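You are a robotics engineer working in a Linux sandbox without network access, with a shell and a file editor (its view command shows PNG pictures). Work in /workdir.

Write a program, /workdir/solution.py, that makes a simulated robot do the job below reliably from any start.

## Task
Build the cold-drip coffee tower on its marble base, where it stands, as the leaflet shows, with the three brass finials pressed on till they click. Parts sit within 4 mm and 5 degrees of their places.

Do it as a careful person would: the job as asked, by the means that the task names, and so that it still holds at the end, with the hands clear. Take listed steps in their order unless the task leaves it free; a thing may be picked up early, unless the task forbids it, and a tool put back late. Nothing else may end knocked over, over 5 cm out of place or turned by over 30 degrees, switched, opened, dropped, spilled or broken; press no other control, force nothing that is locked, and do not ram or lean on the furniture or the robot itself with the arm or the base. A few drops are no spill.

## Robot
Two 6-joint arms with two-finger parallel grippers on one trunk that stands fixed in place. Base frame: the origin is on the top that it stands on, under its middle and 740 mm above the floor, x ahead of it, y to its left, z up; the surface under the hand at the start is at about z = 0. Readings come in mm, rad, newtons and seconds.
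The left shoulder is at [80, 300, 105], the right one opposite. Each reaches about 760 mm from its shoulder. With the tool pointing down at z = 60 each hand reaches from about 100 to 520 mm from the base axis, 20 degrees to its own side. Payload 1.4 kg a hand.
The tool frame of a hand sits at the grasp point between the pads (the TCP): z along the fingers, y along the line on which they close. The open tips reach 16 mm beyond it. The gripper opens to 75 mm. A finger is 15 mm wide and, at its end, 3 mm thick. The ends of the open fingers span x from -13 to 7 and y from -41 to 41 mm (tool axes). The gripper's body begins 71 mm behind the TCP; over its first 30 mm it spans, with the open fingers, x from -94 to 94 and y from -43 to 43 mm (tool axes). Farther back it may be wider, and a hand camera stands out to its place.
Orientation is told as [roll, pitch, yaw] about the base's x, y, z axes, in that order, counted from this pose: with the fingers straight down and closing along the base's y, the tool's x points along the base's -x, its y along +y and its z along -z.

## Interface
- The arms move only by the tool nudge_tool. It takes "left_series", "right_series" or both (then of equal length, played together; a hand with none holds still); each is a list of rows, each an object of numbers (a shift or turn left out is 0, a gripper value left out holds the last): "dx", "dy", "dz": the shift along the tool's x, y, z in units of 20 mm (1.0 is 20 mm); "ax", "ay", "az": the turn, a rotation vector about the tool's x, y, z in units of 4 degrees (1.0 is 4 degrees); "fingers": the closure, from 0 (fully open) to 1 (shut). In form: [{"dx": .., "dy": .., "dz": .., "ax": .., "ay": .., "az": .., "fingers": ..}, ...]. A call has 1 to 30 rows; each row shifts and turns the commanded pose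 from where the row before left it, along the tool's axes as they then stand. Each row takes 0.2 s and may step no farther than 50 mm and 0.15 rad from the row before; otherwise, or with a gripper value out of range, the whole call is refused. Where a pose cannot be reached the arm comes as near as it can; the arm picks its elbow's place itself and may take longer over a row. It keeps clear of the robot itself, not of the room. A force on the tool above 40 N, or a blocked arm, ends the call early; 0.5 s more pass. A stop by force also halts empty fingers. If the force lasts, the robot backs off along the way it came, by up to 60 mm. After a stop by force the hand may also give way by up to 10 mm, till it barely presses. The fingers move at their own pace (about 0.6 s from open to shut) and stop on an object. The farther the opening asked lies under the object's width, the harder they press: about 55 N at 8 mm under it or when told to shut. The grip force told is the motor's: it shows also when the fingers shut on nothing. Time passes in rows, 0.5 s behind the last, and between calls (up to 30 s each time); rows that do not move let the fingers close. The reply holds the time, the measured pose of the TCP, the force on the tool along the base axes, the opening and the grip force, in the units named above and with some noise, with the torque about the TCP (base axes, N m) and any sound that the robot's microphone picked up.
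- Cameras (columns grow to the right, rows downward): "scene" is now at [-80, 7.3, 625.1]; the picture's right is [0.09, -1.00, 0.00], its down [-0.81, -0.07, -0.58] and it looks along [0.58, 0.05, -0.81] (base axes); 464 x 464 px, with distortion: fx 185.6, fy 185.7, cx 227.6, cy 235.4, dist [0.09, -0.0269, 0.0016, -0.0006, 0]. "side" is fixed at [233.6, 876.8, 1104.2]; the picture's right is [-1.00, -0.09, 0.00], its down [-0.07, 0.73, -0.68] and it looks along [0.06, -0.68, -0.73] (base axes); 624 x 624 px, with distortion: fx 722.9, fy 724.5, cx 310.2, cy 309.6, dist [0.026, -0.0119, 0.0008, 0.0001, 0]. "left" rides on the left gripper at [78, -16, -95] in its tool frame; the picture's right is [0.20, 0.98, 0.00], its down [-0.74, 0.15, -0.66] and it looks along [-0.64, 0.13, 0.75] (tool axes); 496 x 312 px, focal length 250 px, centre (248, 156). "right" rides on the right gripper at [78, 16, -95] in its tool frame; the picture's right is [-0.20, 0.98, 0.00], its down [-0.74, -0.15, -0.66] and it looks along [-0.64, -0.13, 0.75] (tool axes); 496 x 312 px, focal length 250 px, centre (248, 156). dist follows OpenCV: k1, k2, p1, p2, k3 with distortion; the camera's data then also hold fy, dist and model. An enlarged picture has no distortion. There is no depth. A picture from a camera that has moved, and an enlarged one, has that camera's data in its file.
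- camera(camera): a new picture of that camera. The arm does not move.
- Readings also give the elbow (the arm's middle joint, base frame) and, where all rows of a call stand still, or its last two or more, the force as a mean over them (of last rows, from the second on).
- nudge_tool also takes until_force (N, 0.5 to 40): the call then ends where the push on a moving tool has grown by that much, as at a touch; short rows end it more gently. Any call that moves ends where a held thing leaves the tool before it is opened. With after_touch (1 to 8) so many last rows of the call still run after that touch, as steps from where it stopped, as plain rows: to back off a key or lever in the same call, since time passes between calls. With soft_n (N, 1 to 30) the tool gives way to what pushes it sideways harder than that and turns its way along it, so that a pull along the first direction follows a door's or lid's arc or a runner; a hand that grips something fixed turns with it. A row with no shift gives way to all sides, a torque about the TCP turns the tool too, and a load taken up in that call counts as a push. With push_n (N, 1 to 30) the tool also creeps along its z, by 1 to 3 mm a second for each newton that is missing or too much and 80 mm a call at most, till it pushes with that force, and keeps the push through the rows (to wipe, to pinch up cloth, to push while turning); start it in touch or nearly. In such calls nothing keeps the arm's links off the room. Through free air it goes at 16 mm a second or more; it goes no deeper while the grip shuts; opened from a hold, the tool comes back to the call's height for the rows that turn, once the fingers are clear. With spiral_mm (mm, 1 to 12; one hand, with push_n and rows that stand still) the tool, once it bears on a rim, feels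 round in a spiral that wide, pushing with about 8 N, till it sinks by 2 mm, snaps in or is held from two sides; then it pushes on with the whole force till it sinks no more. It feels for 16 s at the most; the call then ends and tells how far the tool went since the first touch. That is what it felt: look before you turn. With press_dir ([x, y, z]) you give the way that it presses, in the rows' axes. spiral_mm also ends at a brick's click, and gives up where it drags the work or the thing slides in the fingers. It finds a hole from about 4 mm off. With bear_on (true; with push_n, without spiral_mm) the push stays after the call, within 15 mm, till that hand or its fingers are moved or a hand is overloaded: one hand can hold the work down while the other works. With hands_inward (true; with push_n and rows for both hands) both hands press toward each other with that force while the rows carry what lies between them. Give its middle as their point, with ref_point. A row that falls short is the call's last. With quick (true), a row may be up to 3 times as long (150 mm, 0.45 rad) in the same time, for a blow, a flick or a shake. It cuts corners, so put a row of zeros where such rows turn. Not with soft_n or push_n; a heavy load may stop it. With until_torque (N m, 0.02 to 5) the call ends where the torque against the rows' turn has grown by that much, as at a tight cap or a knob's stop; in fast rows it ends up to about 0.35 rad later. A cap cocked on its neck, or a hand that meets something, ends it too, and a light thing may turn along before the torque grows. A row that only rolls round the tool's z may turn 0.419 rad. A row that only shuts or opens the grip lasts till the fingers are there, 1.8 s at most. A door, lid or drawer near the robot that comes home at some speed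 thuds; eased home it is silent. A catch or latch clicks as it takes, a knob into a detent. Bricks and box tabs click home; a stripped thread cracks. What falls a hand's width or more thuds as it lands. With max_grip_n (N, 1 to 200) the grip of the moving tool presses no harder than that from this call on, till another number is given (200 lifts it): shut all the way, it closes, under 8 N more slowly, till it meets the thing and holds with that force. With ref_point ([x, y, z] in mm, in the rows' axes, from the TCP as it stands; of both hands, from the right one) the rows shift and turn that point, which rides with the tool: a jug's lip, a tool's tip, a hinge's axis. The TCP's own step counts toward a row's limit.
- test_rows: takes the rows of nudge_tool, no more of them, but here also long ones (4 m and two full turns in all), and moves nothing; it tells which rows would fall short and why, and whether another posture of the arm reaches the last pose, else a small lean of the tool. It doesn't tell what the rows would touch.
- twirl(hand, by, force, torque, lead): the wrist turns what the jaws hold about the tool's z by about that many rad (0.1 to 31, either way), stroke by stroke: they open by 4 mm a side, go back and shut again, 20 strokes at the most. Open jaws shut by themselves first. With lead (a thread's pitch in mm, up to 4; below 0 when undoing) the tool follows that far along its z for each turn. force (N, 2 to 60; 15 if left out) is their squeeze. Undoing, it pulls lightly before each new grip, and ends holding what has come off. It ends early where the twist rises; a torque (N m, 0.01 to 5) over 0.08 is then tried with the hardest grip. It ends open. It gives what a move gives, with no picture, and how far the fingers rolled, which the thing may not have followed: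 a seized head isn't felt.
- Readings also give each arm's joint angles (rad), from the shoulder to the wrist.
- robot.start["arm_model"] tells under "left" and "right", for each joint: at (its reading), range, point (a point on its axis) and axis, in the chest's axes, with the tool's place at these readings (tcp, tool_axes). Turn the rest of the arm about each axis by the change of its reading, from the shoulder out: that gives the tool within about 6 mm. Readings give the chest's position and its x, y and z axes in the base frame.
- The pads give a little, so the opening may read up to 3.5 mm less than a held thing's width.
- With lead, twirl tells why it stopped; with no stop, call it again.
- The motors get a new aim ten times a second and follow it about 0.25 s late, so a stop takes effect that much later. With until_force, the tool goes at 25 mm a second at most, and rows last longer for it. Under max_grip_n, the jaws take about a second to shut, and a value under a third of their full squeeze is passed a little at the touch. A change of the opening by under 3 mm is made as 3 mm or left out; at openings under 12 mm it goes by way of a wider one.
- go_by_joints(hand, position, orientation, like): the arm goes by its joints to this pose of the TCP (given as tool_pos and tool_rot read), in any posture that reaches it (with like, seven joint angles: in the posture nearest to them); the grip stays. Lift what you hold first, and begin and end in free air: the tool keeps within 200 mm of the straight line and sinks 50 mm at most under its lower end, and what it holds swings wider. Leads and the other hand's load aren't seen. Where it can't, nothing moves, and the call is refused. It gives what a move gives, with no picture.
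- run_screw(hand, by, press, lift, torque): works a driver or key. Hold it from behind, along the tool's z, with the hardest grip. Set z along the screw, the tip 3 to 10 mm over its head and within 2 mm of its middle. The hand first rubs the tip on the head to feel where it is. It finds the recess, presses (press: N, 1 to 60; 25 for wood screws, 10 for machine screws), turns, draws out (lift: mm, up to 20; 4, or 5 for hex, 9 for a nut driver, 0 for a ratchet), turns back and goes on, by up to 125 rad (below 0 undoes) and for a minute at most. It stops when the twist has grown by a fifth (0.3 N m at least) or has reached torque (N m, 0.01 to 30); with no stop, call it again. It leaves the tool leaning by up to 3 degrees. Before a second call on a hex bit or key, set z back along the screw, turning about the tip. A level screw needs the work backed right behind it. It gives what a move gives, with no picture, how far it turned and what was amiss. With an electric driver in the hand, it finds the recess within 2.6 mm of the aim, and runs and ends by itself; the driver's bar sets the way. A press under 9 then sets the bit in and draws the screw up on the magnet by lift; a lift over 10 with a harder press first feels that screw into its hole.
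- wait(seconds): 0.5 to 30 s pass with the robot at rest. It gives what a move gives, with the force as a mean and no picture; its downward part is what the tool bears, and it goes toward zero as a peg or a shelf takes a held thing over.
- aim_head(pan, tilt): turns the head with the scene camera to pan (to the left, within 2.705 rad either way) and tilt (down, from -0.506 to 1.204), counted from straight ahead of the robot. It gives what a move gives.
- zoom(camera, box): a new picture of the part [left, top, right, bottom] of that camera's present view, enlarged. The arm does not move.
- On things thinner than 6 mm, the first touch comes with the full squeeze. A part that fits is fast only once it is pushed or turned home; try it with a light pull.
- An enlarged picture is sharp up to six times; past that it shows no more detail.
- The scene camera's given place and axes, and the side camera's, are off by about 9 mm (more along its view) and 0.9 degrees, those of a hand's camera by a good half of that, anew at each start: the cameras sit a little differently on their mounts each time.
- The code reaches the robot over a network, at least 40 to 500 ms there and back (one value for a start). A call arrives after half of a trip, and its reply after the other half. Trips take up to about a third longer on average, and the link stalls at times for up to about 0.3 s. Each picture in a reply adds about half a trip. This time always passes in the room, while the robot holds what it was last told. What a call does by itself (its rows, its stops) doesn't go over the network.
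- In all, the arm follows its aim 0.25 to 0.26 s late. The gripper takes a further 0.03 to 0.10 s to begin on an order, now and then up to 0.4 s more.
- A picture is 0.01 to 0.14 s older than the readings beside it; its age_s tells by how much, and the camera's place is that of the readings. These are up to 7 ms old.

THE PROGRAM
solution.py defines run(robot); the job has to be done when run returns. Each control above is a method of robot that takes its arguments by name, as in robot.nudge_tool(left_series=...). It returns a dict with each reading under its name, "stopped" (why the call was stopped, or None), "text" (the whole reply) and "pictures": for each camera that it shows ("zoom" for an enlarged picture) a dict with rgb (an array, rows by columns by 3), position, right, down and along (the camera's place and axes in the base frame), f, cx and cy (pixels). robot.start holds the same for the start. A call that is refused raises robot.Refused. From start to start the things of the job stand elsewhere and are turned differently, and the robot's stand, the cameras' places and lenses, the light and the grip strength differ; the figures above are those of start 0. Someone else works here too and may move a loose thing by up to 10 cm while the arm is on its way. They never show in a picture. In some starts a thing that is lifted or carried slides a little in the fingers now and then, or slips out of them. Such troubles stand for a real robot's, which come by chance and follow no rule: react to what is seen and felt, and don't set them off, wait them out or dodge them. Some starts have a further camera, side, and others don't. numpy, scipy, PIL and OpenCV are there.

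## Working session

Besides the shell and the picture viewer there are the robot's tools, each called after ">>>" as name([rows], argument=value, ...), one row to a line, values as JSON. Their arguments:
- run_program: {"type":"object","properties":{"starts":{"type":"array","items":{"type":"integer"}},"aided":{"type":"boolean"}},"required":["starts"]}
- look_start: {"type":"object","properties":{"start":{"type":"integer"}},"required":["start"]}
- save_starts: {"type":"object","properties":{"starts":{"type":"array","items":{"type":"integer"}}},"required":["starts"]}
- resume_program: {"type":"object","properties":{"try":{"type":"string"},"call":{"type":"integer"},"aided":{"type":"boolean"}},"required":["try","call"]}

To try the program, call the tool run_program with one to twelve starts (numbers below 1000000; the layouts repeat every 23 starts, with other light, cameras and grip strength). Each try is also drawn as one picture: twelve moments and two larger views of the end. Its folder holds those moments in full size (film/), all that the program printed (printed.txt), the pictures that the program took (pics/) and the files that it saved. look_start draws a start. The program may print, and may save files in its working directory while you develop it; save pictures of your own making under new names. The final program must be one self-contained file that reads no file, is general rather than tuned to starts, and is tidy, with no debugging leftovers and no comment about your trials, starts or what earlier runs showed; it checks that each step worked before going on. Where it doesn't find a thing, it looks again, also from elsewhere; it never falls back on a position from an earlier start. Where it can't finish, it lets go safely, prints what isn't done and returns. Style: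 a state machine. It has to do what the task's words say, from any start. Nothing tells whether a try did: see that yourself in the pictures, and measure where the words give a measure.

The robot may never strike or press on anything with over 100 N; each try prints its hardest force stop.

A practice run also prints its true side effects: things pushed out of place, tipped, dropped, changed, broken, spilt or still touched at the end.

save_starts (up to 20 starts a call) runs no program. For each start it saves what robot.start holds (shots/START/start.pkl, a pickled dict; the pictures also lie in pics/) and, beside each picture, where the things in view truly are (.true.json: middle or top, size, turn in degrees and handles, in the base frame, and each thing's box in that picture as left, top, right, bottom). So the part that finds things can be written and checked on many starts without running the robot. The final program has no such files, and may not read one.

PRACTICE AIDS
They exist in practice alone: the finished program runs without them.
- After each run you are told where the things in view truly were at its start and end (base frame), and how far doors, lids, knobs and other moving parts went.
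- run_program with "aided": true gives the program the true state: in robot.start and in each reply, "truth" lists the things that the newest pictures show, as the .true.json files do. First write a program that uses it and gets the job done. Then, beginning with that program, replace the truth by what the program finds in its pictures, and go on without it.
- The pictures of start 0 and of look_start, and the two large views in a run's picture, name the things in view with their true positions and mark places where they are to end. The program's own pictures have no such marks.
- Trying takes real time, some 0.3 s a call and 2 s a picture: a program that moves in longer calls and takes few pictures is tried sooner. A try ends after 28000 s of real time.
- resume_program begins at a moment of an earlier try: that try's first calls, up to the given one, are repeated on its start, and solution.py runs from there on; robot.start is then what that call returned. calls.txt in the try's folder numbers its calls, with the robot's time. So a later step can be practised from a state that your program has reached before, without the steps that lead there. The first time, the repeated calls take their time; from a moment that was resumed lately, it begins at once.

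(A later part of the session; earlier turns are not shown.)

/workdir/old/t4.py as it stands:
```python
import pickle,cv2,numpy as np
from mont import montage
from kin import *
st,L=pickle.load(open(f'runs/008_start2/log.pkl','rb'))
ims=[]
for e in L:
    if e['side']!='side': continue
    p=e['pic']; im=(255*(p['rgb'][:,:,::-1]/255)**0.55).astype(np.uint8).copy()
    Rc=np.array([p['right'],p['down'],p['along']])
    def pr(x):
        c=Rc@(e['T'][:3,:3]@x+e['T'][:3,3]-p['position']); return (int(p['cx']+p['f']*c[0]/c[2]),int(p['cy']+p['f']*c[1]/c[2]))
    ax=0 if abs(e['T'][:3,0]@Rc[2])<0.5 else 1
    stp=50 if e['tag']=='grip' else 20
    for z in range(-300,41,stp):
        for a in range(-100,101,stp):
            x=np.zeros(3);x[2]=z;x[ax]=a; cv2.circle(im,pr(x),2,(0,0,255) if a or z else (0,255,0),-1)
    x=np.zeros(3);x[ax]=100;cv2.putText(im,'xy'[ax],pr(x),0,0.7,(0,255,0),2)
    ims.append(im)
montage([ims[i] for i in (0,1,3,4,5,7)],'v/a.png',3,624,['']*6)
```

```bash
cd /workdir && cat src/h_*.py src/i_*.py src/k_*.py
```

```text
# ------------------------------------------------------------------------------------------------------ moving

PICTURE_SIZE = np.array([496, 312])
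FOCAL_LENGTH = 250
FRICTION_LAG = np.array([0.14, 0.2, 0.17, 0.2, 0.18, 0.2]) * DEG
MOST_SAG = np.array([1.5, 2, 2, 4, 4, 3]) * DEG


class Setback(Exception):
    """A step did not go as planned; the job goes on from what is then seen."""


class Hands:
    """Moves the arms, works the fingers and takes pictures; all readings go into the world model."""

    def __init__(self, robot, world):
        self.robot, self.world = robot, world
        self.heard, self.readings, self.settled = '', robot.start, False
        for arm in world.arms:
            arm.command = arm.q

    def call(self, control, **arguments):
        self.readings = reply = getattr(self.robot, control)(**arguments)
        self.settled = control == 'wait'
        self.world.read(reply)
        dbg_call(self, control, arguments, reply)  #dbg
        self.heard += ' '.join(str(value) for key, value in reply.items() if 'sound' in key or 'heard' in key)
        return reply

    def play(self, arm, commands, pause=1, **options):
        """Plays one row for each set of commanded joint angles. Tells whether all of them ran."""
        poses = arm.nominal(np.vstack([arm.command, commands]))
        steps = between(pose(), inverse(poses[:-1]) @ poses[1:]) / np.repeat([20, 4 * DEG], 3)
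        rows = [dict(zip(('dx', 'dy', 'dz', 'ax', 'ay', 'az'), map(float, step))) for step in steps]
        rows += [{'dx': 0.0}] * pause
        for first in range(0, len(rows), 30):
            reply = self.call('nudge_tool', **{f'{arm.side}_series': rows[first:first + 30]}, **options)
            if reply['stopped'] or any('out of reach' in key for key in reply):
                arm.command = arm.q
                return False
        arm.command = commands[-1]
        return True

    def follow(self, arm, way, push=0, learn=0.5):
        """Plays one row for each set of joint angles, with the command ahead by as much as the soft joints trail.

        They trail by their friction, by the sag under a load, which is learnt from where they come to rest, and
        by what it takes to push down with a force of push.
        """
        onward = way[-1] - np.vstack([arm.q, way])[max(-len(way) - 1, -3)]
        lead = arm.sag + FRICTION_LAG * np.tanh(onward / (0.15 * DEG)) + push * arm.lead_per_newton(way[-1])
        share = np.minimum(np.arange(1, len(way) + 1) / min(len(way), 4), 1)[:, None]
        commands = way + share * lead + (1 - share) * (arm.command - arm.q)
        done = self.play(arm, np.clip(commands, JOINT_LOW + 0.004, JOINT_HIGH - 0.004))
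        arm.sag = np.clip(arm.sag + done * learn * (way[-1] - arm.q), -MOST_SAG, MOST_SAG)
        return done

    def go(self, arm, goal, without=()):
        """Takes the arm, with what it holds, to these joint angles by a free way; faster where there is more room."""
        obstacles = Obstacles(self.world, arm, dict.fromkeys(without))
        load = load_spheres(arm.held.kind, arm.held.local) if arm.held else None

        def clearance(q):
            return obstacles.clearance(q, arm.opening, load)

        way = route(clearance, arm.q, goal)
        if way is None:
            raise Setback(f'the {arm.side} arm has no free way')
        way = np.vstack([arm.q, way])
        poses, pace, chosen = arm.nominal(way), np.clip(clearance(way), 9, 45), [0]
        for i in range(1, len(way) - 1):
            step = between(poses[chosen[-1]], poses[i + 1])
            limit = min(pace[chosen[-1]:i + 2].min(), 12 + 0.5 * travel(way[i], goal), 12 * len(chosen))
            if norm(step[:3]) + 100 * norm(step[3:]) > limit or norm(step[3:]) > 0.12:
                chosen.append(i)
        if not self.follow(arm, way[chosen[1:] + [-1]]):
            raise Setback(f'the {arm.side} arm was stopped on its way')

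    def slide(self, arm, T, pace=8, **options):
        """Moves the tool straight to a true pose, by pace mm a row. Tells whether nothing stopped it."""
        step = between(arm.tool(), T)
        count = max(1, math.ceil(norm(step[:3]) / pace), math.ceil(norm(step[3:]) / 0.05))
        return self.follow(arm, arm.joints(twist(arm.tool(), np.linspace(0, 1, count + 1)[1:, None] * step)), **options)

    def steer(self, arm, T, tolerance, tries=3, pace=8):
        """Slides the tool to a pose, and again for as long as it is off by more than the tolerance."""
        for _ in range(tries):
            error = between(arm.tool(), T)
            dbg('   steer', error[:3].round(1), (error[3:] / DEG).round(1))  #dbg
            if max(norm(error[:2]), abs(error[2]) / 2, norm(error[3:]) / (2 * DEG)) < tolerance:
                break
            if not self.slide(arm, T, pace):
                raise Setback(f'the {arm.side} hand was stopped')

    def set_fingers(self, arm, opening, **options):
        closure = float(np.clip(1 - opening / FULL_OPENING, 0, 1))
        self.call('nudge_tool', **{f'{arm.side}_series': [{'fingers': closure}]}, **options)

    def picture(self, arm, points=None):
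        """A view from the arm's camera: all of it, or enlarged to what frames the points."""
        if not self.settled:
            self.call('wait', seconds=0.5)
        if points is not None:
            local = apply(inverse(arm.camera.pose), points)
            pixels = PICTURE_SIZE / 2 + FOCAL_LENGTH * local[:, :2] / np.maximum(local[:, 2:], 20)
            low, high = np.clip([pixels.min(0), pixels.max(0)], 0, PICTURE_SIZE)
            half = PICTURE_SIZE / 2 * max(((high - low) / PICTURE_SIZE).max(), 0.2)
            if half[0] < 0.45 * PICTURE_SIZE[0]:
                middle = np.clip((low + high) / 2, half, PICTURE_SIZE - half)
                box = np.r_[middle - half, middle + half].clip(0).tolist()
                return View(arm, self.readings, self.robot.zoom(camera=arm.side, box=box)['pictures']['zoom'])
        return View(arm, self.readings, self.robot.camera(camera=arm.side)['pictures'][arm.side])


def load_spheres(kind, local):
    spheres = kind.spheres()
    return np.c_[apply(local, spheres[:, :3]), spheres[:, 3]]


# ------------------------------------------------------------------------------------------------------ grasps

@dataclass
class Handling:
    """How a kind of part is handled.

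    grips are (height on its axis, width there, mm toward the fingertips, mm off its axis), the best one first.
    depth is how far it goes into its seat, squeeze the force of the grip, room the gap at each open finger,
    leeway and fall how far it may be tilted and above its seat when it is let go, and period the spin after which
    it fits again.
    """
    grips: list
    depth: float
    squeeze: float = 200
    room: float = 8
    leeway: float = 0
    fall: float = 0
    period: float = 15 * DEG

    def opening(self, grip):
        return min(grip[1] + 2 * self.room, FULL_OPENING)


POST_HANDLING = Handling([(height, 18.6, 3, 0) for height in (58, 75, 92)], depth=11)
HANDLING = {
    CARAFE: Handling([(80, 52.6, 5, 0)], depth=3, squeeze=30, room=10),
    LONG_POST: POST_HANDLING,
    SHORT_POST: POST_HANDLING,
    SHELF: Handling([(8, 58, 8, 47), (8, 58, 8, -47)], depth=PIN_LENGTH, room=7, period=120 * DEG),
    CUP: Handling([(70, 56, 0, 0)], depth=STEP, squeeze=30, room=9),
    FILTER: Handling([(43, 14, 9, 0)], depth=55, room=5, fall=6),
    SCREEN: Handling([(21, 30, 9, 0)], depth=5),
    FINIAL: Handling([(17, 22, 8, 0)], depth=11),
    TANK: Handling([(68, 56, 0, 0), (88, 56, 0, 0)], depth=STEP, squeeze=30, room=9),
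    LID: Handling([(28, 19, 8, 0)], depth=7, leeway=16 * DEG),
}
SLANT_STEP = 5 * DEG
SLANTS = np.arange(-180 * DEG, 179 * DEG, SLANT_STEP)
SPINS = np.arange(0, 359 * DEG, 15 * DEG)
HOVER = 14
STAND_OFF = 40


@dataclass
class Plan:
    """One arm's way to move a part: grasp is the tool's pose in the part's frame; rest is a stop on the way."""
    cost: float
    arm: Arm = None
    part: Body = None
    grip: tuple = None
    grasp: np.ndarray = None
    rest: np.ndarray = None


def grasp_poses(kind):
    """The tool's poses in a part's frame, by grip, slant and spin, and what each grip and slant costs."""
    grips = np.array(HANDLING[kind].grips, float)
    height, _, pad, offset = grips.T
    centres, tips = pose(np.c_[0 * pad, offset, height]), pose(-pad[:, None] * UP)
    grasps = centres[:, None] @ pose(R=turn(1, -SLANTS) @ DOWNWARD) @ tips[:, None]
    costs = 0.4 * np.abs(SLANTS - 45 * DEG) + 0.25 * np.arange(len(grips))[:, None] * (offset[:, None] == 0)
    return pose(R=turn(2, SPINS)) @ grasps[:, :, None], costs


def stance_costs(obstacles, tools, opening, rise):
    """What it costs the arm to work at these tool poses and rise mm above them; inf where it can't."""
    arm, shape, tools = obstacles.arm, tools.shape[:-2], tools.reshape(-1, 4, 4)
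    costs = np.full(len(tools), np.inf)
    q = arm.joints(tools)
    room = np.minimum(slack(q), slack(arm.joints(shifted(tools, rise * UP))))
    lowest = apply(tools, arm.bulk[:, :3])[..., 2] - arm.bulk[:, 3]
    able = np.flatnonzero((room > 0.025) & (lowest.min(1) > 0))
    if len(able):
        fingers, rest = obstacles.gaps(q[able], opening)
        cost = (0.04 / (room[able] - 0.01) + 1.5 * np.exp(-fingers / 3) + 3 * np.exp(-rest / 10)
                + 0.15 * np.sum(q[able, 4:] ** 2, 1))
        costs[able] = np.where((fingers > 0) & (rest > 2), cost, np.inf)
    return costs.reshape(shape)


def station(world, arm, part, T, wanted=None):
    """The stance costs for all grasps of a part at this pose, or for the wanted grips and slants alone."""
    handling, (grasps, _) = HANDLING[part.kind], grasp_poses(part.kind)
    costs = np.full(grasps.shape[:3], np.inf)
    wanted = np.ones(grasps.shape[:2], bool) if wanted is None else wanted
    if wanted.any():
        obstacles = Obstacles(world, arm, {part: T}, parked=True)
        rise = min(handling.depth, 35) + HOVER
        costs[wanted] = stance_costs(obstacles, T @ grasps[wanted], handling.opening(handling.grips[0]), rise)
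    return costs


def arrival(costs, handling, leeway):
    """What it costs to bring a part in each grasp to a station: it may be spun on the way, and tilted a little."""
    repeat = round(handling.period / SPINS[1])
    costs = np.min([np.roll(costs, k, 2) for k in range(0, len(SPINS), repeat)], 0)
    reach = int(leeway / SLANT_STEP)
    return np.min([np.roll(costs, k, 1) + 0.5 * abs(k) for k in range(-reach, reach + 1)], 0)


def best_plan(arm, part, costs, rest=None):
    grasps, preference = grasp_poses(part.kind)
    costs = costs + preference[..., None]
    index = np.unravel_index(np.argmin(costs), costs.shape)
    return Plan(costs[index], arm, part, HANDLING[part.kind].grips[index[0]], grasps[index], rest)


def plan_move(world, parts, seat):
    """The cheapest way to bring one of these parts, all of one kind, straight to the seat."""
    handling, plans = HANDLING[parts[0].kind], []
    for arm in world.arms:
        there = arrival(station(world, arm, parts[0], shifted(seat, handling.fall * UP)), handling, handling.leeway)
        for part in parts:
            plans.append(best_plan(arm, part, there + station(world, arm, part, part.pose, np.isfinite(there).any(2))))
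    return min(plans, key=lambda plan: plan.cost)


def plan_placing(world, arm, seat, leeway):
    """The pose, seen from the seat, in which the arm can best set down what it holds; None if there is none."""
    part, handling = arm.held, HANDLING[arm.held.kind]
    reach = int(leeway / (2 * DEG))
    spins, tilts = grid(np.arange(0, 359 * DEG, handling.period), np.arange(-reach, reach + 1) * 2 * DEG)
    tilted = rotation(tilts[:, None] * unit(part.local[1, :3] * [1, 1, 0]))
    fits = pose(0.8 * part.kind.radius * np.abs(np.sin(tilts))[:, None] * UP, turn(2, spins) @ tilted)
    obstacles = Obstacles(world, arm, parked=True)
    tools = seat @ shifted(fits, handling.fall * UP) @ inverse(part.local)
    costs = stance_costs(obstacles, tools, arm.opening + handling.room, handling.depth - handling.fall + HOVER / 2)
    costs += 0.15 * np.abs(tilts) / DEG
    return fits[np.argmin(costs)] if np.isfinite(costs.min()) else None


def stand_off(world, arm, tool, opening):
    """A pose of the tool from which the open hand comes to this pose, or to which it leaves, on a free straight line."""
    angles = np.arange(-60, 61, 15) * DEG
    ways = np.outer(np.sin(angles), tool[:3, 0]) - np.outer(np.cos(angles), tool[:3, 2])
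    lengths = np.array([0.15, 0.3, 0.5, 0.75, 1]) * STAND_OFF
    poses = shifted(tool, ways[:, None] * lengths[:, None])
    q = arm.joints(poses.reshape(-1, 4, 4))
    fingers, rest = (gaps.reshape(len(ways), -1) for gaps in Obstacles(world, arm).gaps(q, opening))
    costs = (np.sum(np.exp(-fingers / 3) + 2 * np.exp(-rest / 8), 1) + 0.1 * np.abs(angles)
             + 100 * np.maximum(0.04 - slack(q), 0).reshape(len(ways), -1).max(1))
    return poses[np.argmin(costs), -1]


# --------------------------------------------------------------------------------------------------------- job

@dataclass(eq=False)
class Step:
    """A step of the leaflet: a part of this kind goes to this point of the parts that the carrying steps placed."""
    name: str
    kind: Kind
    carriers: list
    point: tuple
    part: Body = None
    setbacks: int = 0


def leaflet(base):
    base = Step('base', BASE, [], (), base)
    carafe = Step('carafe', CARAFE, [base], (0, 0, BASE_TOP))
    long_posts = [Step(f'long post {i + 1}', LONG_POST, [base], (*pin, BASE_TOP)) for i, pin in enumerate(PINS)]
    lower = Step('lower shelf', SHELF, long_posts, (0, 0, LONG_POST.height - PIN_LENGTH))
    cup = Step('brew cup', CUP, [lower], (0, 0, SHELF_TOP - STEP))
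    disc = Step('filter disc', FILTER, [cup], (0, 0, STEP + 3))
    screen = Step('drip screen', SCREEN, [cup], (0, 0, CUP.height - HANDLING[SCREEN].depth))
    short_posts = [Step(f'short post {i + 1}', SHORT_POST, [below], (0, 0, LONG_POST.height - PIN_LENGTH + SHELF_TOP))
                   for i, below in enumerate(long_posts)]
    upper = Step('upper shelf', SHELF, short_posts, (0, 0, SHORT_POST.height - PIN_LENGTH))
    finials = [Step(f'finial {i + 1}', FINIAL, [below], (0, 0, SHORT_POST.height - PIN_LENGTH + SHELF_TOP))
               for i, below in enumerate(short_posts)]
    tank = Step('water tank', TANK, [upper], (0, 0, SHELF_TOP - STEP))
    lid = Step('lid', LID, [tank], (0, 0, TANK.height - HANDLING[LID].depth))
    return [carafe, long_posts[0], long_posts[2], long_posts[1], lower, cup, disc, screen, *short_posts, upper,
            *finials, tank, lid]


class State(Enum):
    SURVEY = auto()
    CHOOSE = auto()
    REACH = auto()
    GRASP = auto()
    CARRY = auto()
    SEAT = auto()
    RELEASE = auto()
    CHECK = auto()
    END = auto()


class Job:
    def __init__(self, robot):
        self.world = World(robot.start)
        self.hands = Hands(robot, self.world)
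        self.steps = self.step = self.plan = self.fit = self.empty_sag = None

    def run(self, state=State.SURVEY):
        while state is not State.END:
            dbg_state(self, state)  #dbg
            try:
                state = getattr(self, state.name.lower())()
            except Setback as setback:
                print(setback)
                state = State.END

    def survey(self):
        dbg_survey(self)  #dbg
        self.steps = leaflet(self.world.base)
        return State.CHOOSE

    def seat_pose(self):
        points = np.array([apply(carrier.part.pose, np.array([self.step.point], float))[0] for carrier in self.step.carriers])
        centre, R = points.mean(0), self.world.base.pose[:3, :3]
        if len(points) > 1:
            spokes = (points - centre) @ R
            R = R @ turn(2, np.angle(np.vdot(np.array(PINS) @ [1, 1j], spokes @ [1, 1j, 0])))
        return pose(centre, R)

    def surroundings(self):
        """The placed parts that show where the seat is."""
        steps, found = list(self.step.carriers), []
        while steps:
            step = steps.pop(0)
            steps += step.carriers
            if step.part not in found and along(step.part.pose, step.kind.height)[2] > self.seat_pose()[2, 3] - 125:
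                found.append(step.part)
        return found + [step.part for step in self.steps if step.kind is SHELF and step.part and step.part not in found]

    def park(self, arm):
        if travel(arm.q, REST) > 30:
            self.hands.go(arm, REST)

    def look(self, arm, things, points=None):
        view = self.hands.picture(arm, points)
        supports = self.world.observe(view, things)
        dbg_view(self, view, things, supports)  #dbg
        return supports

    def choose(self):
        self.step = next((step for step in self.steps if not step.part), None)
        if self.step is None:
            return State.END
        placed = [step.part for step in self.steps]
        parts = [thing for thing in self.world.things if thing.kind is self.step.kind and thing not in placed]
        if not parts:  #dbg
            self.steps.remove(self.step)  #dbg
            return State.CHOOSE  #dbg
        self.plan = plan_move(self.world, parts, self.seat_pose())
        dbg(self.step.name, self.plan.arm.side, 'cost', round(self.plan.cost, 1), 'slant', round(math.atan2(-self.plan.grasp[2, 0], -self.plan.grasp[2, 2]) / DEG), self.plan.grip)  #dbg
        if not np.isfinite(self.plan.cost):
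            raise Setback(f'no grasp serves for the {self.step.name}')
        return State.REACH

    def reach(self):
        world, arm, part = self.world, self.plan.arm, self.plan.part
        opening = HANDLING[part.kind].opening(self.plan.grip)
        self.park(world.other(arm))
        self.hands.set_fingers(arm, opening)
        self.hands.go(arm, arm.joints(stand_off(world, arm, part.pose @ self.plan.grasp, opening)))
        world.loosen(part, spread(2, 1 * DEG, 0.5))
        near = [thing for thing in world.things if norm(thing.middle - part.middle) < 110 + thing.kind.radius]
        self.look(arm, near)
        return State.GRASP

    def grasp(self):
        world, arm, part = self.world, self.plan.arm, self.plan.part
        handling, width = HANDLING[part.kind], self.plan.grip[1]
        tool = part.pose @ self.plan.grasp
        start = stand_off(world, arm, tool, arm.opening)
        self.hands.steer(arm, start, 3, 2)
        self.hands.steer(arm, twist(start, 0.6 * between(start, tool)), 1, 1)
        self.look(arm, [part])
        self.hands.steer(arm, part.pose @ self.plan.grasp, 1, 3, 6)
        self.empty_sag = arm.sag
        self.hands.set_fingers(arm, 0, max_grip_n=handling.squeeze)
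        dbg('   gap', arm.opening, 'for', width)  #dbg
        local = inverse(arm.tool()) @ part.pose
        local = shifted(local, [0, -apply(local, (self.plan.grasp @ pose())[None, :3, 3])[0, 1], 0])
        world.put(part, local, spread(1.5, 2 * DEG), holder=arm)
        arm.held = part
        self.hands.steer(arm, shifted(arm.tool(), (min(handling.depth, 35) + HOVER) * UP), 2.5, 3, 6)
        self.look(arm, [part])
        dbg('   in hand', dbg_twist(inverse(self.plan.grasp), part.local), 'gap', arm.opening)  #dbg
        return State.CARRY

    def target(self, height):
        """The tool's pose that has the part so high over its seat."""
        return self.seat_pose() @ shifted(self.fit, height * UP) @ inverse(self.plan.part.local)

    def offset(self):
        return between(self.seat_pose() @ self.fit, self.plan.part.pose)

    def watch(self, own=True):
        world, arm, part = self.world, self.plan.arm, self.plan.part
        things = self.surroundings() + [part]
        if own:
            self.look(arm, things)
        if True:
            points = np.vstack([apply(T, part.kind.spheres()[:, :3]) for T in (part.pose, self.seat_pose())])
            self.look(world.other(arm), things, np.vstack([points + shift for shift in np.r_[LEVEL, -LEVEL] * 35]))
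        dbg('   offset', dbg_twist(self.seat_pose() @ self.fit, part.pose), 'F', arm.force)  #dbg

    def carry(self):
        world, arm, part = self.world, self.plan.arm, self.plan.part
        handling, observer = HANDLING[part.kind], world.other(arm)
        self.fit = plan_placing(world, arm, self.seat_pose(), handling.leeway)
        if self.fit is None:
            raise Setback(f'the {self.step.name} cannot be set down as it is held')
        self.hands.go(arm, arm.joints(self.target(handling.depth + HOVER)))
        world.loosen(part, spread(1, 1.5 * DEG))
        self.look(arm, self.surroundings() + [part])
        spot = along(self.seat_pose(), handling.depth + HOVER)
        found = viewpoint(world, observer, spot, max(2 * part.kind.radius, 40), 200, 35 * DEG, [arm.camera.pose[:3, 3]], {part: None})
        if found:
            self.hands.set_fingers(observer, FULL_OPENING)
            self.hands.go(observer, found[0])
        dbg_zoom(self, observer, part)  #dbg
        self.watch(own=False)
        return State.SEAT

    def seat(self):
        world, arm, part = self.world, self.plan.arm, self.plan.part
        handling = HANDLING[part.kind]
        self.hands.steer(arm, self.target(handling.depth + 6), 1, 2)
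        self.watch()
        self.hands.steer(arm, self.target(handling.depth + 3), 0.6, 4)
        free_sag, stalls = arm.sag, 0
        for _ in range(20):
            height = self.offset()[2]
            if height < handling.fall + 0.8 or stalls > 6 or stalls > 1 and height < handling.fall + 2.5:
                break
            aim = max(height - (5 if height > handling.depth - 4 or stalls else 12), handling.fall or -3)
            self.hands.slide(arm, self.target(aim), 3, learn=0)
            stalls = stalls + 1 if height - self.offset()[2] < 1.5 else 0
            dbg('   down to %.1f' % aim, 'reads', dbg_twist(self.seat_pose() @ self.fit, part.pose), 'F', arm.force, 'stalls', stalls)  #dbg
            if stalls and stalls % 2 == 0:
                world.strain(arm)
                self.watch()
            aside = arm.joints(self.target(self.offset()[2])) - arm.q
            arm.sag = arm.sag + aside if stalls else (arm.sag + free_sag) / 2 + 0.4 * aside
        if self.offset()[2] > max(handling.depth / 2, 3):
            raise Setback(f'the {self.step.name} does not go into its place')
        if part.kind is FINIAL:
            for force in (3, 6, 9, 12):
                self.hands.slide(arm, self.target(self.offset()[2]), push=force, learn=0)
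                dbg('   press', force, 'reads', dbg_twist(self.seat_pose() @ self.fit, part.pose), 'F', arm.force)  #dbg
            self.hands.slide(arm, self.target(self.offset()[2]), learn=0)
        return State.RELEASE

    def release(self):
        world, arm, part = self.world, self.plan.arm, self.plan.part
        handling = HANDLING[part.kind]
        arm.sag = self.empty_sag
        self.hands.slide(arm, self.target(self.offset()[2] - 1), learn=0)
        self.hands.set_fingers(arm, handling.opening(self.plan.grip))
        arm.held = None
        world.put(part, self.seat_pose() @ pose(R=self.fit[:3, :3] @ alignment(UP, self.fit[2, :3])),
                  spread(1.5, 1.5 * DEG, 3, 0.5 * DEG), anchor=self.step.carriers[0].part)
        world.strain(arm)
        if not self.hands.slide(arm, stand_off(world, arm, arm.tool(), arm.opening), 6):
            raise Setback('the hand was stopped as it left')
        return State.CHECK

    def check(self):
        self.watch()
        self.step.part = self.plan.part
        return State.CHOOSE


def run(robot):
    job = Job(robot)
    job.run()
```

```bash
cd /workdir && cat dbg.py t7.py t4.py mont.py; cat x1.py; ls runs runs/015_start2 | head -150
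```

```text
# ---- development hooks
import pickle, time, os, traceback
np.set_printoptions(suppress=True, linewidth=200, precision=2)
DBG = {'calls': 0, 'views': 0, 'truth': [], 'log': open('log.txt', 'w')}
def dbg(*a):
    print(*a, file=DBG['log'], flush=True)
def dbg_twist(A, B):
    d = between(A, B); return '%s %s' % (d[:3].round(1), (d[3:] / DEG).round(1))
def dbg_call(hands, control, arguments, reply):
    DBG['calls'] += 1
    known = ('time', 'left_', 'right_', 'left joints allow', 'right joints allow', 'chest', 'head pan', 'stopped', 'text', 'pictures', 'truth')
    odd = {k: v for k, v in reply.items() if not k.startswith(known)}
    if reply['stopped'] or odd or 'push_n' in arguments:
        dbg('   !!', reply['stopped'], odd, [l for l in reply['text'].split('\n') if not l.startswith(known)][:6])
def dbg_state(job, state):
    dbg('[%s] t=%.0f cpu=%.0f call=%d' % (state.name, job.hands.readings['time'], time.process_time(), DBG['calls']))
    if state is State.CHOOSE or state is State.SEAT:
        robot, job.hands.robot = job.hands.robot, None
        readings, job.hands.readings = job.hands.readings, {k: v for k, v in job.hands.readings.items() if k != 'pictures'}
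        with open('state_%d.pkl' % DBG['calls'], 'wb') as f: DbgPickler(f).dump((job, state.name))
        job.hands.robot, job.hands.readings = robot, readings
class DbgPickler(pickle.Pickler):
    def persistent_id(self, o):
        for k, v in globals().items():
            if v is o and (isinstance(o, (Kind, type))): return k
        return None
class DbgUnpickler(pickle.Unpickler):
    def persistent_load(self, k): return globals()[k]
def dbg_draw(world, view, things, scale=1.5):
    im = cv2.resize((255 * (view.picture['rgb'][:, :, ::-1] / 255) ** 0.7).astype(np.uint8), None, fx=scale, fy=scale, interpolation=cv2.INTER_CUBIC)
    for t in things:
        o = Outline(view, t.kind, t.pose, world.hidden_test(view, t), 7)
        for p in (o.pixels + 0.5) * scale - 0.5: cv2.circle(im, (int(p[0] * 16), int(p[1] * 16)), 10, (0, 255, 0), -1, cv2.LINE_AA, 4)
    return im[::-1, ::-1]
def dbg_view(job, view, things, supports):
    DBG['views'] += 1; DBG['calls'] += 1
    cv2.imwrite('v%03d.jpg' % DBG['views'], dbg_draw(job.world, view, things))
    with open('v%03d.pkl' % DBG['views'], 'wb') as f:
        pickle.dump(dict(side=view.arm.side, pose=view.pose, pic={k: v for k, v in view.picture.items() if k != 'rgb'}, png=cv2.imencode('.png', view.picture['rgb'])[1],
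                         things=[(t.kind.name, t.pose, t.holder is not None, t in things) for t in job.world.things],
                         arms=[(a.q, a.errors.copy(), a.opening) for a in job.world.arms]), f)
    dbg('   v%03d' % DBG['views'], view.arm.side[0], ' '.join('%s:%.2f' % (t.kind.name.split()[0], s) for t, s in supports.items()))
def dbg_zoom(job, observer, part):
    if part.kind in (LONG_POST, SHORT_POST): return
    points = apply(part.pose, part.kind.spheres()[:, :3])
    for arm in (observer, part.holder):
        view = job.hands.picture(arm, np.vstack([points + s for s in np.r_[LEVEL, -LEVEL] * 14]))
        dbg_view(job, view, [part], {})
NAMES = {'long post': LONG_POST, 'short post': SHORT_POST, 'round shelf': SHELF, 'carafe': CARAFE, 'brew cup': CUP, 'water tank': TANK, 'filter disc': FILTER, 'drip screen': SCREEN, 'tank lid': LID, 'brass finial': FINIAL}
def dbg_survey(job):
    w, h = job.world, job.hands
    truth = list(h.robot.start['truth']); truth = truth if isinstance(truth[0], dict) else h.robot.start['truth']['things']
    O = np.array(min([t for t in truth if t['name'] == 'short post'], key=lambda t: t['centre'][0])['centre'][:2]) + [52, 142]
    for a in w.arms:
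        h.set_fingers(a, 30); h.slide(a, a.foot @ pose((325, 0, 235), turn(1, -33 * DEG) @ DOWNWARD), pace=14); h.set_fingers(a, 75)
    views = []
    for a in w.arms:
        sg = 1 if a.side == 'left' else -1; eyes = {}
        for spot, d, el in [((420, 20 * sg), 330, 55), ((420, 20 * sg), 330, 55), ((230, 120 * sg), 330, 55), ((450, 250 * sg), 300, 45)]:
            r = viewpoint(w, a, np.r_[spot, 20.], 100, d, el * DEG, eyes.get(spot, []))
            h.go(a, r[0]); eyes.setdefault(spot, []).append(a.camera.pose[:3, 3])
            if not h.settled: h.call('wait', seconds=0.5)
            reply = h.robot.camera(camera=a.side); DBG['calls'] += 1
            views.append(View(a, h.readings, reply['pictures'][a.side]))
            for t in reply.get('truth', []):
                truth = [u for u in truth if u['name'] != t['name'] or norm(np.array(u['centre']) - t['centre']) > 20] + [t]
        h.go(a, REST)
    for v in views[:2] + views[4:6]: w.read(v.readings); w.measure_fingers(v)
    w.base = base = w.add(Kind('disc', BASE.shape[:2], BASE.tubes[:1]), pose((O[0] + 70, O[1], 8)), spread(10, 0.05 * DEG, 0.5, 1 * DEG))
    for v in views: w.read(v.readings); w.measure(v, base); v.maps = {}
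    base.kind = BASE; w.mat = w.add(MAT, base.pose, spread(2, 0.01 * DEG, 0.1, 0.2 * DEG), anchor=base)
    for t in truth:
        if t['name'] not in NAMES: continue
        K = NAMES[t['name']]
        R = turn(2, t['yaw'] * DEG + np.pi) @ turn(1, t['tilt'] * DEG) if K is not SHELF else turn(2, (t['yaw'] + 90) * DEG)
        w.add(K, base.pose @ pose(np.array(t['centre']) - [O[0] + 70, O[1], 8], R) @ pose((0, 0, -K.height / 2)), spread(1, (0.3 if t['tilt'] == 0 else 3) * DEG, 0.5, 1 * DEG), anchor=base)
    for a in w.arms: w.covariance[a.slots, a.slots] += (0.2 * a.ERROR_SIZES) ** 2
    for v in views:
        w.read(v.readings); s = w.observe(v, w.things); dbg_view(job, v, w.things, s); DBG['calls'] -= 1; v.maps = {}
    w.read(h.readings); w.surveyed = True
    dbg('things', len(w.things))
def run(robot):
    try:
        if RESUME:
            with open(RESUME, 'rb') as f: job, state = DbgUnpickler(f).load()
            job.hands.robot = robot; DBG['calls'] = int(RESUME.split('_')[-1][:-4])
            job.run(State[state])
        else:
            Job(robot).run()
    except Exception:
        dbg(traceback.format_exc()); print(traceback.format_exc()[-400:])
from t4 import *
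cal=pickle.load(open('cal.pkl','rb')); KN={k.name:k for k in (BASE,MAT,*NAMES.values())}
def truepose(t):
    K=NAMES[t['name']]
    R=turn(2,t['yaw']*DEG+np.pi)@turn(1,t['tilt']*DEG) if K is not SHELF else turn(2,(t['yaw']+90)*DEG)
    return K,pose(t['centre'],R)@pose((0,0,-K.height/2))
def build(s):
    st,L=pickle.load(open(RUNS[0]+'/log.pkl','rb')); w=World(st); tr=truth(s)
    O=np.array([t for t in tr if t['name']=='short post'][0]['centre'][:2])+[52,142]
    w.base=w.add(BASE,pose((O[0]+70,O[1],8)),spread(1,1)); w.mat=w.add(MAT,w.base.pose,spread(1,1)); w.surveyed=True
    for t in tr: w.add(*truepose(t),spread(1,1))
    return w
if __name__=='__main__':
  for s in map(int,sys.argv[1:]):
    w=build(s); B=w.base.pose; t0=time.time(); done=set()
    seq=[(CARAFE,(0,0,20))]+[(LONG_POST,(*PINS[i],20)) for i in (0,2,1)]+[(SHELF,(0,0,140)),(CUP,(0,0,118)),(FILTER,(0,0,153)),(SCREEN,(0,0,203))]+[(SHORT_POST,(*PINS[i],150)) for i in (0,1,2)]+[(SHELF,(0,0,255))]+[(FINIAL,(*PINS[i],265)) for i in (0,1,2)]+[(TANK,(0,0,233)),(LID,(0,0,335))]
    out=[]
    for K,p in seq:
        parts=[t for t in w.things if t.kind is K and t not in done]
        if not parts: continue
        pl=plan_move(w,parts,B@pose(p)); G=pl.grasp
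        out.append('%s:%s%.1f a%d h%d'%(K.name.split()[0][:5],pl.arm.side[0],pl.cost,round(math.atan2(-G[2,0],-G[2,2])/DEG),pl.grip[0]))
        pl.part.local=B@pose(p); done.add(pl.part)
    print(s,' | '.join(out),round(time.time()-t0,1))
from lib import *
DISC=Kind('disc',BASE.shape[:2],BASE.tubes[:1])
def truth(s):
    out=[]
    for n in('scene','side'):
        f=f'shots/{s}/pics/000_{n}.true.json'
        if os.path.exists(f): out=max(out,json.load(open(f))['things'],key=len)
    return out
NAMES={'long post':LONG_POST,'short post':SHORT_POST,'round shelf':SHELF,'carafe':CARAFE,'brew cup':CUP,'water tank':TANK,'filter disc':FILTER,'drip screen':SCREEN,'tank lid':LID,'brass finial':FINIAL}
def load(run):
    st,L=pickle.load(open(run+'/log.pkl','rb')); w=World(st); views=[]
    for s,_,r,p in L:
        w.read(r); views.append(View(w.arms[s=='right'],r,p))
    return w,views
RUNS=['runs/010_start4']+sorted(glob.glob('runs/011_*'))
if __name__=='__main__':
  out={}
  for run in RUNS:
    s=int(run.split('start')[1]); w,views=load(run); tr=truth(s); t0=time.time()
    O=np.array([t for t in tr if t['name']=='short post'][0]['centre'][:2])+[52,142]
    for v in views[:2]+views[9:11]: w.read(v.readings); w.measure_fingers(v)
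    base=w.add(DISC,pose((O[0]+80,O[1]-10,8)),spread(20,0.05*DEG,0.5,1*DEG)); sup=[]
    for v in views: w.read(v.readings); sup.append(w.measure(v,base) or 0); v.maps={}
    print(s,base.pose[:2,3]-O-[70,0],np.array(sup),round(time.time()-t0,1))
    base.kind=BASE; mat=w.add(MAT,base.pose,spread(2,0.01*DEG,0.1,0.2*DEG),anchor=base)
    for t in tr:
        if t['tilt']==0: K=NAMES[t['name']]; w.add(K,base.pose@pose(np.array(t['centre'])-[O[0]+70,O[1],8+K.height/2]),spread(1,0.3*DEG,0.5,1*DEG),anchor=base)
    for a in w.arms: w.covariance[a.slots,a.slots]+=(0.2*a.ERROR_SIZES)**2
    S={}
    for v in views:
        w.read(v.readings)
        for k,x in w.observe(v,w.things).items(): S.setdefault(k.kind.name,[]).append(x)
        v.maps={}
    print('   ',{k:round(float(np.mean(x)),2) for k,x in S.items()},round(time.time()-t0,1))
    print('   ',[((inverse(base.pose)@t.pose)[:3,3]).round(1).tolist() for t in w.things[1:4]],w.arms[0].errors[9:12]/DEG,w.arms[1].errors[9:12]/DEG)
    for v in views: v.rgb=v.image=None; v.picture=None
    out[run]=([v.pose for v in views],[(t.kind.name,t.pose) for t in w.things],[(a.errors,a.camera.local) for a in w.arms])
  pickle.dump(out,open('cal.pkl','wb'))
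import sys,cv2,numpy as np
def montage(files,out,cols=3,w=600,labels=None):
    ims=[]
    for i,f in enumerate(files):
        im=cv2.imread(f) if isinstance(f,str) else f
        s=w/im.shape[1]; im=cv2.resize(im,None,fx=s,fy=s,interpolation=cv2.INTER_CUBIC if s>1 else cv2.INTER_AREA)
        lab=labels[i] if labels else (f[-32:] if isinstance(f,str) else str(i))
        cv2.putText(im,lab,(4,14),0,0.45,(0,255,255),1)
        ims.append(im)
    h=max(i.shape[0] for i in ims)
    rows=(len(ims)+cols-1)//cols
    M=np.zeros((rows*h,cols*w,3),np.uint8)
    for k,im in enumerate(ims):
        M[k//cols*h:k//cols*h+im.shape[0],k%cols*w:k%cols*w+im.shape[1]]=im[:, :w]
    cv2.imwrite(out,M)
if __name__=='__main__':
    montage(sys.argv[4:],sys.argv[1],int(sys.argv[2]),int(sys.argv[3]))
import pickle
def run(robot):
    w=World(robot.start); h=Hands(robot,w); log=[]
    def rest(arm): return arm.joints(arm.foot@pose((300,0,260),turn(1,-35*DEG)@DOWNWARD))
    for a in w.arms:
        h.set_fingers(a,30); h.slide(a,a.foot@pose((325,0,235),turn(1,-33*DEG)@DOWNWARD),pace=14); h.set_fingers(a,75)
    for a in w.arms:
        sg=1 if a.side=='left' else -1; eyes={}
        for spot,d,el in [((420,20*sg),330,55),((420,20*sg),330,55),((420,20*sg),330,40),((230,-100*sg),330,55),((230,120*sg),330,55),((330,280*sg),330,55),((540,170*sg),300,45),((540,350*sg),300,45),((540,350*sg),300,45)]:
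            r=viewpoint(w,a,np.r_[spot,20.],100,d,el*DEG,eyes.get(spot,[]))
            try: h.go(a,r[0])
            except Setback as e: print('SETBACK',e,spot)
            eyes.setdefault(spot,[]).append(a.camera.pose[:3,3])
            v=h.picture(a); log.append((a.side,spot,v.readings,v.picture))
            d=between(a.nominal(r[0]),a.reading)
            if norm(d[:3])>5: print(a.side,spot,d[:3].round(1),(d[3:]/DEG).round(1))
        h.go(a,rest(a))
    pickle.dump(({k:v for k,v in robot.start.items() if k!='pictures'},log),open('log.pkl','wb'))
    print(v.readings['time'])
runs:
002_start1
004_start2
005_start2
006_start2
007_start12
007_start2
007_start5
008_start2
009_start4
010_start4
011_start0
011_start1
011_start13
011_start15
011_start18
011_start20
011_start21
011_start3
011_start32
011_start5
011_start6
011_start7
012_start1
012_start13
013_start12
013_start2
013_start5
014_start2
014_start5
015_start1
015_start13
015_start2

runs/015_start2:
calls.txt
film
film.png
log.txt
pics
printed.txt
solution.py
state_116.pkl
state_136.pkl
state_150.pkl
state_171.pkl
state_202.pkl
state_225.pkl
state_243.pkl
state_266.pkl
state_283.pkl
state_306.pkl
state_326.pkl
state_34.pkl
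state_350.pkl
state_364.pkl
state_385.pkl
state_412.pkl
state_435.pkl
state_450.pkl
state_470.pkl
state_484.pkl
state_507.pkl
state_521.pkl
state_544.pkl
state_57.pkl
state_76.pkl
state_98.pkl
v001.jpg
v001.pkl
v002.jpg
v002.pkl
v003.jpg
v003.pkl
v004.jpg
v004.pkl
v005.jpg
v005.pkl
v006.jpg
v006.pkl
v007.jpg
v007.pkl
v008.jpg
v008.pkl
v009.jpg
v009.pkl
v010.jpg
v010.pkl
v011.jpg
v011.pkl
v012.jpg
v012.pkl
v013.jpg
v013.pkl
v014.jpg
v014.pkl
v015.jpg
v015.pkl
v016.jpg
v016.pkl
v017.jpg
v017.pkl
v018.jpg
v018.pkl
v019.jpg
v019.pkl
v020.jpg
v020.pkl
v021.jpg
v021.pkl
v022.jpg
v022.pkl
v023.jpg
v023.pkl
v024.jpg
v024.pkl
v025.jpg
v025.pkl
v026.jpg
v026.pkl
v027.jpg
v027.pkl
v028.jpg
v028.pkl
v029.jpg
v029.pkl
v030.jpg
v030.pkl
v031.jpg
v031.pkl
v032.jpg
v032.pkl
v033.jpg
v033.pkl
v034.jpg
v034.pkl
v035.jpg
v035.pkl
v036.jpg
v036.pkl
v037.jpg
v037.pkl
v038.jpg
v038.pkl
v039.jpg
v039.pkl
v040.jpg
v040.pkl
v041.jpg
v041.pkl
```

```bash
cd /workdir && cat runs/015_start2/log.txt | cut -c1-170 | grep -v steer | tail -150; ls runs/015_start2/film; tail -5 runs/015_start2/calls.txt | cut -c1-300
```

```text
   v108 l short:0.78
   v109 r short:0.86 shelf:0.87
   offset [-0.4  0.2 10.4] [-0.3 -0.2  0.1] F [-0.24  0.07 -0.35]
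   down to 5.4 reads [-0.5 -0.1  6.3] [ 0.2  0.5 -0.1] F [-0.4  0.3 -1. ] stalls 0
   down to -3.0 reads [ 0.2 -1.   0.9] [-0.1 -0.1 -0.1] F [ 0.1 -0.1  1.1] stalls 0
   down to -3.0 reads [ 0.4 -0.7  0.8] [-0.2 -0.2 -0.1] F [ 1.1  0.7 -0.4] stalls 1
   down to -3.0 reads [-0.1 -0.6  0.7] [-0.3 -0.4  0. ] F [0.3 0.1 1.4] stalls 2
   v110 l short:0.77
   v111 r short:0.82 shelf:0.89
   offset [ 0.  -0.7  0.8] [-0.4 -0.3 -0.1] F [ 0.27 -0.04  0.54]
[RELEASE] t=642 cpu=61 call=406
[CHECK] t=648 cpu=61 call=409
   v112 l short:0.89
   v113 r short:0.85 shelf:0.89
   offset [ 0.1 -0.5  0.7] [-0.2  0.3 -0. ] F [ 0.67 -0.43  0.17]
[CHOOSE] t=649 cpu=62 call=412
short post 2 left cost 0.8 slant 60 (58, 18.6, 3, 0)
[REACH] t=649 cpu=63 call=412
   v114 l short:0.88 marble:0.68 long:0.87 short:0.86 mat:0.75 shelf:0.67
[GRASP] t=664 cpu=64 call=417
   v115 l short:0.88
   gap 17.8 for 18.6
   v116 l short:0.71
   in hand [-0.6 -0.1  0.4] [-0.  -1.5  0.2] gap 17.8
[CARRY] t=678 cpu=65 call=428
   v117 l short:0.77 shelf:0.69
   v118 r short:0.87 shelf:0.81 long:0.76
   offset [-2.2  1.3 24.7] [0.2 1.8 0.3] F [-0.05  0.15 -0.2 ]
[SEAT] t=692 cpu=66 call=435
   v119 l shelf:0.66 short:0.82
   v120 r short:0.86 shelf:0.79
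   offset [ 0.6  1.4 16.1] [0.2 0.5 0.5] F [0.47 0.04 0.08]
   down to 10.2 reads [ 0.9  0.  10.8] [-0.1 -0.2  0.1] F [0.  0.2 1. ] stalls 0
   down to 5.8 reads [ 2.6 -1.1 10.9] [-0.5 -0.9  0. ] F [0.6 0.2 1.7] stalls 1
   down to 5.9 reads [-1.9  1.5  4.8] [ 0.5  0.5 -0.1] F [ 0.1  0.2 -1.1] stalls 0
   down to -3.0 reads [ 1.1 -1.1  0.7] [-0.2 -0.1  0.1] F [1.  0.1 1.5] stalls 0
[RELEASE] t=703 cpu=67 call=444
[CHECK] t=708 cpu=67 call=447
   v121 l short:0.85 shelf:0.71
   v122 r short:0.86 shelf:0.78
   offset [ 0.6 -0.   0.3] [-0.3  0.2 -0. ] F [ 0.37 -0.27  0.42]
[CHOOSE] t=709 cpu=67 call=450
short post 3 right cost 0.7 slant 55 (58, 18.6, 3, 0)
[REACH] t=709 cpu=68 call=450
   v123 r marble:0.73 short:0.88 carafe:0.71 long:0.76 water:0.68 mat:0.62 shelf:0.78
[GRASP] t=725 cpu=70 call=455
   v124 r short:0.88
   gap 17.8 for 18.6
   v125 r short:0.73
   in hand [-0.2  0.2 -0. ] [ 0.2 -0.7 -0. ] gap 17.8
[CARRY] t=735 cpu=70 call=463
   v126 r shelf:0.76 short:0.69
   v127 l shelf:0.76 short:0.87 long:0.76
   offset [-1.5 -0.1 25.3] [-0.6  0.9  0.2] F [-0.3  -0.56 -1.09]
[SEAT] t=749 cpu=72 call=470
   v128 r shelf:0.77 short:0.67
   v129 l shelf:0.79 short:0.85
   offset [-0.9  0.2 15.9] [-0.4  0.7  0. ] F [0.47 0.46 0.1 ]
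   down to 9.6 reads [0.6 0.4 9.8] [ 0.1 -0.2  0.1] F [0.2 0.7 0. ] stalls 0
   down to 4.8 reads [-0.1  0.2  5. ] [ 0.  -0.1  0.1] F [1.  0.1 0.3] stalls 0
   down to -3.0 reads [1.9 0.9 0.7] [ 0.3 -0.6  0.1] F [-0.3 -1.1  1.9] stalls 0
[RELEASE] t=759 cpu=72 call=478
[CHECK] t=764 cpu=72 call=481
   v130 r short:0.83 shelf:0.79
   v131 l short:0.85 shelf:0.79
   offset [-0.4  0.9  0.5] [0.2 0.2 0. ] F [-0.02  0.11 -0.16]
[CHOOSE] t=765 cpu=73 call=484
upper shelf left cost 1.6 slant 50 (8, 58, 8, 47)
[REACH] t=765 cpu=73 call=484
   v132 l shelf:0.85
[GRASP] t=777 cpu=73 call=489
   v133 l shelf:0.85
   gap 54.7 for 58
   v134 l shelf:0.86
   in hand [ 0.9 -1.  -0.9] [ 0.8 -0.4  0.9] gap 54.7
[CARRY] t=789 cpu=74 call=498
   v135 l shelf:0.86 short:0.86 short:0.89
   v136 r 
   v137 l 
   v138 r shelf:0.82 shelf:0.77 short:0.73 short:0.84 long:0.81
   offset [-2.6  3.9 34.2] [ 0.4  0.3 -0.2] F [-0.43  0.7  -1.28]
[SEAT] t=804 cpu=76 call=507
   v139 l shelf:0.86 short:0.81 short:0.89
   v140 r shelf:0.82 shelf:0.77 short:0.73 short:0.84 long:0.82
   offset [-0.2  0.9 24.7] [ 0.4  0.5 -0.2] F [ 0.44 -0.41 -0.24]
   down to 19.1 reads [-0.1 -0.  18.8] [ 0.   0.1 -0. ] F [ 1.  -0.1 -1.3] stalls 0
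   down to 13.8 reads [ 1.2  0.7 12.8] [ 0.  -0.   0.2] F [-0.8  0.4 -1.8] stalls 0
   down to 0.8 reads [-0.6 -0.6  0.7] [-0.1  0.  -0. ] F [-0.3  0.5 -0.5] stalls 0
[RELEASE] t=816 cpu=77 call=515
[CHECK] t=820 cpu=77 call=518
   v141 l shelf:0.84 short:0.80
   v142 r shelf:0.82 shelf:0.77 short:0.74 long:0.81 short:0.81 short:0.86
   offset [-0.9  0.   0.2] [-0.  -0.1 -0.2] F [-0.37  0.54 -0.63]
[CHOOSE] t=822 cpu=78 call=521
finial 1 left cost 1.6 slant 75 (17, 22, 8, 0)
[REACH] t=822 cpu=78 call=521
   v143 l finial:0.77 finial:0.77
[GRASP] t=836 cpu=79 call=526
   v144 l finial:0.78
   gap 20.9 for 22
   v145 l finial:0.79
   in hand [-1.2 -0.1  0.1] [ 0.3  0.6 -0.7] gap 20.9
[CARRY] t=846 cpu=79 call=534
   v146 l finial:0.82 shelf:0.88
   v147 r 
   v148 l 
   v149 r shelf:0.78 finial:0.77 short:0.82
   offset [-2.6  0.7 25.8] [ 0.6  0.1 -0.3] F [-0.79  0.22 -0.97]
[SEAT] t=866 cpu=81 call=544
   v150 l shelf:0.86 finial:0.79 short:0.88
   v151 r shelf:0.80 finial:0.78 short:0.79
   offset [-1.  -0.5 15.3] [ 0.3  0.3 -0.3] F [ 0.33  0.02 -0.44]
   down to 9.5 reads [-0.7 -1.3 10.3] [-0.1 -0.1 -0.3] F [3.2 0.  1.3] stalls 0
   down to 5.3 reads [0.2 0.1 5.3] [0.  0.  0.2] F [ 0.5  0.5 -0.2] stalls 0
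   down to -3.0 reads [ 0.5 -0.5  1.8] [-0.1 -0.6  0. ] F [0.2 0.  0.7] stalls 0
   down to -3.0 reads [ 0.7 -1.   1.8] [-0.5 -0.7 -0.1] F [1.4 0.2 1.4] stalls 1
   down to -3.0 reads [-0.6  0.4  1.9] [ 0.2 -0.3 -0.1] F [-1.1 -0.5 -1. ] stalls 2
   v152 l shelf:0.81 short:0.85
   v153 r shelf:0.80 finial:0.77 short:0.82
   offset [-0.7 -0.4  2.5] [ 0.3 -0.8 -0.2] F [-0.77  0.07 -0.35]
   press 3 reads [-0.7  1.3  2.1] [0.6 2.  0.5] F [-0.1 -0.1  0.9]
   press 6 reads [ 0.4 -0.2  0.7] [0.6 1.4 0.4] F [-1.7 -0.1  4.6]
   press 9 reads [ 1.4  1.  -0.4] [0.4 1.3 0.6] F [ 1.4 -1.   8.1]
   press 12 reads [ 1.   0.9 -1.6] [0.6 1.5 0.5] F [-0.4 -1.  11. ]
Traceback (most recent call last):
  File "solution.py", line 1550, in run
    Job(robot).run()
    ~~~~~~~~~~~~~~^^
  File "solution.py", line 1288, in run
    state = getattr(self, state.name.lower())()
  File "solution.py", line 1434, in seat
    self.hands.slide(arm, self.target(self.offset()[2]), learn=0)
    ~~~~~~~~~~~~~~~~^^^^^^^^^^^^^^^^^^^^^^^^^^^^^^^^^^^^^^^^^^^^^
  File "solution.py", line 1053, in slide
    return self.follow(arm, arm.joints(twist(arm.tool(), np.linspace(0, 1, count + 1)[1:, None] * step)), **options)
           ~~~~~~~~~~~^^^^^^^^^^^^^^^^^^^^^^^^^^^^^^^^^^^^^^^^^^^^^^^^^^^^^^^^^^^^^^^^^^^^^^^^^^^^^^^^^^^^^^^^^^^^^^
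  File "solution.py", line 1024, in follow
    done = self.play(arm, np.clip(commands, JOINT_LOW + 0.004, JOINT_HIGH - 0.004))
  File "solution.py", line 1007, in play
    reply = self.call('nudge_tool', **{f'{arm.side}_series': rows[first:first + 30]}, **options)
  File "solution.py", line 993, in call
    self.readings = reply = getattr(self.robot, control)(**arguments)
                            ~~~~~~~~~~~~~~~~~~~~~~~~~~~~^^^^^^^^^^^^^
Refused: row 1 steps farther than a row can; nothing moved

00_0s.png
01_41s.png
02_73s.png
03_117s.png
04_164s.png
05_209s.png
06_290s.png
07_361s.png
08_502s.png
09_699s.png
10_780s.png
11_888s.png
558 882.3 s zoom
559 883.9 s nudge_tool
560 885.0 s nudge_tool
561 886.2 s nudge_tool
562 887.4 s nudge_tool
```

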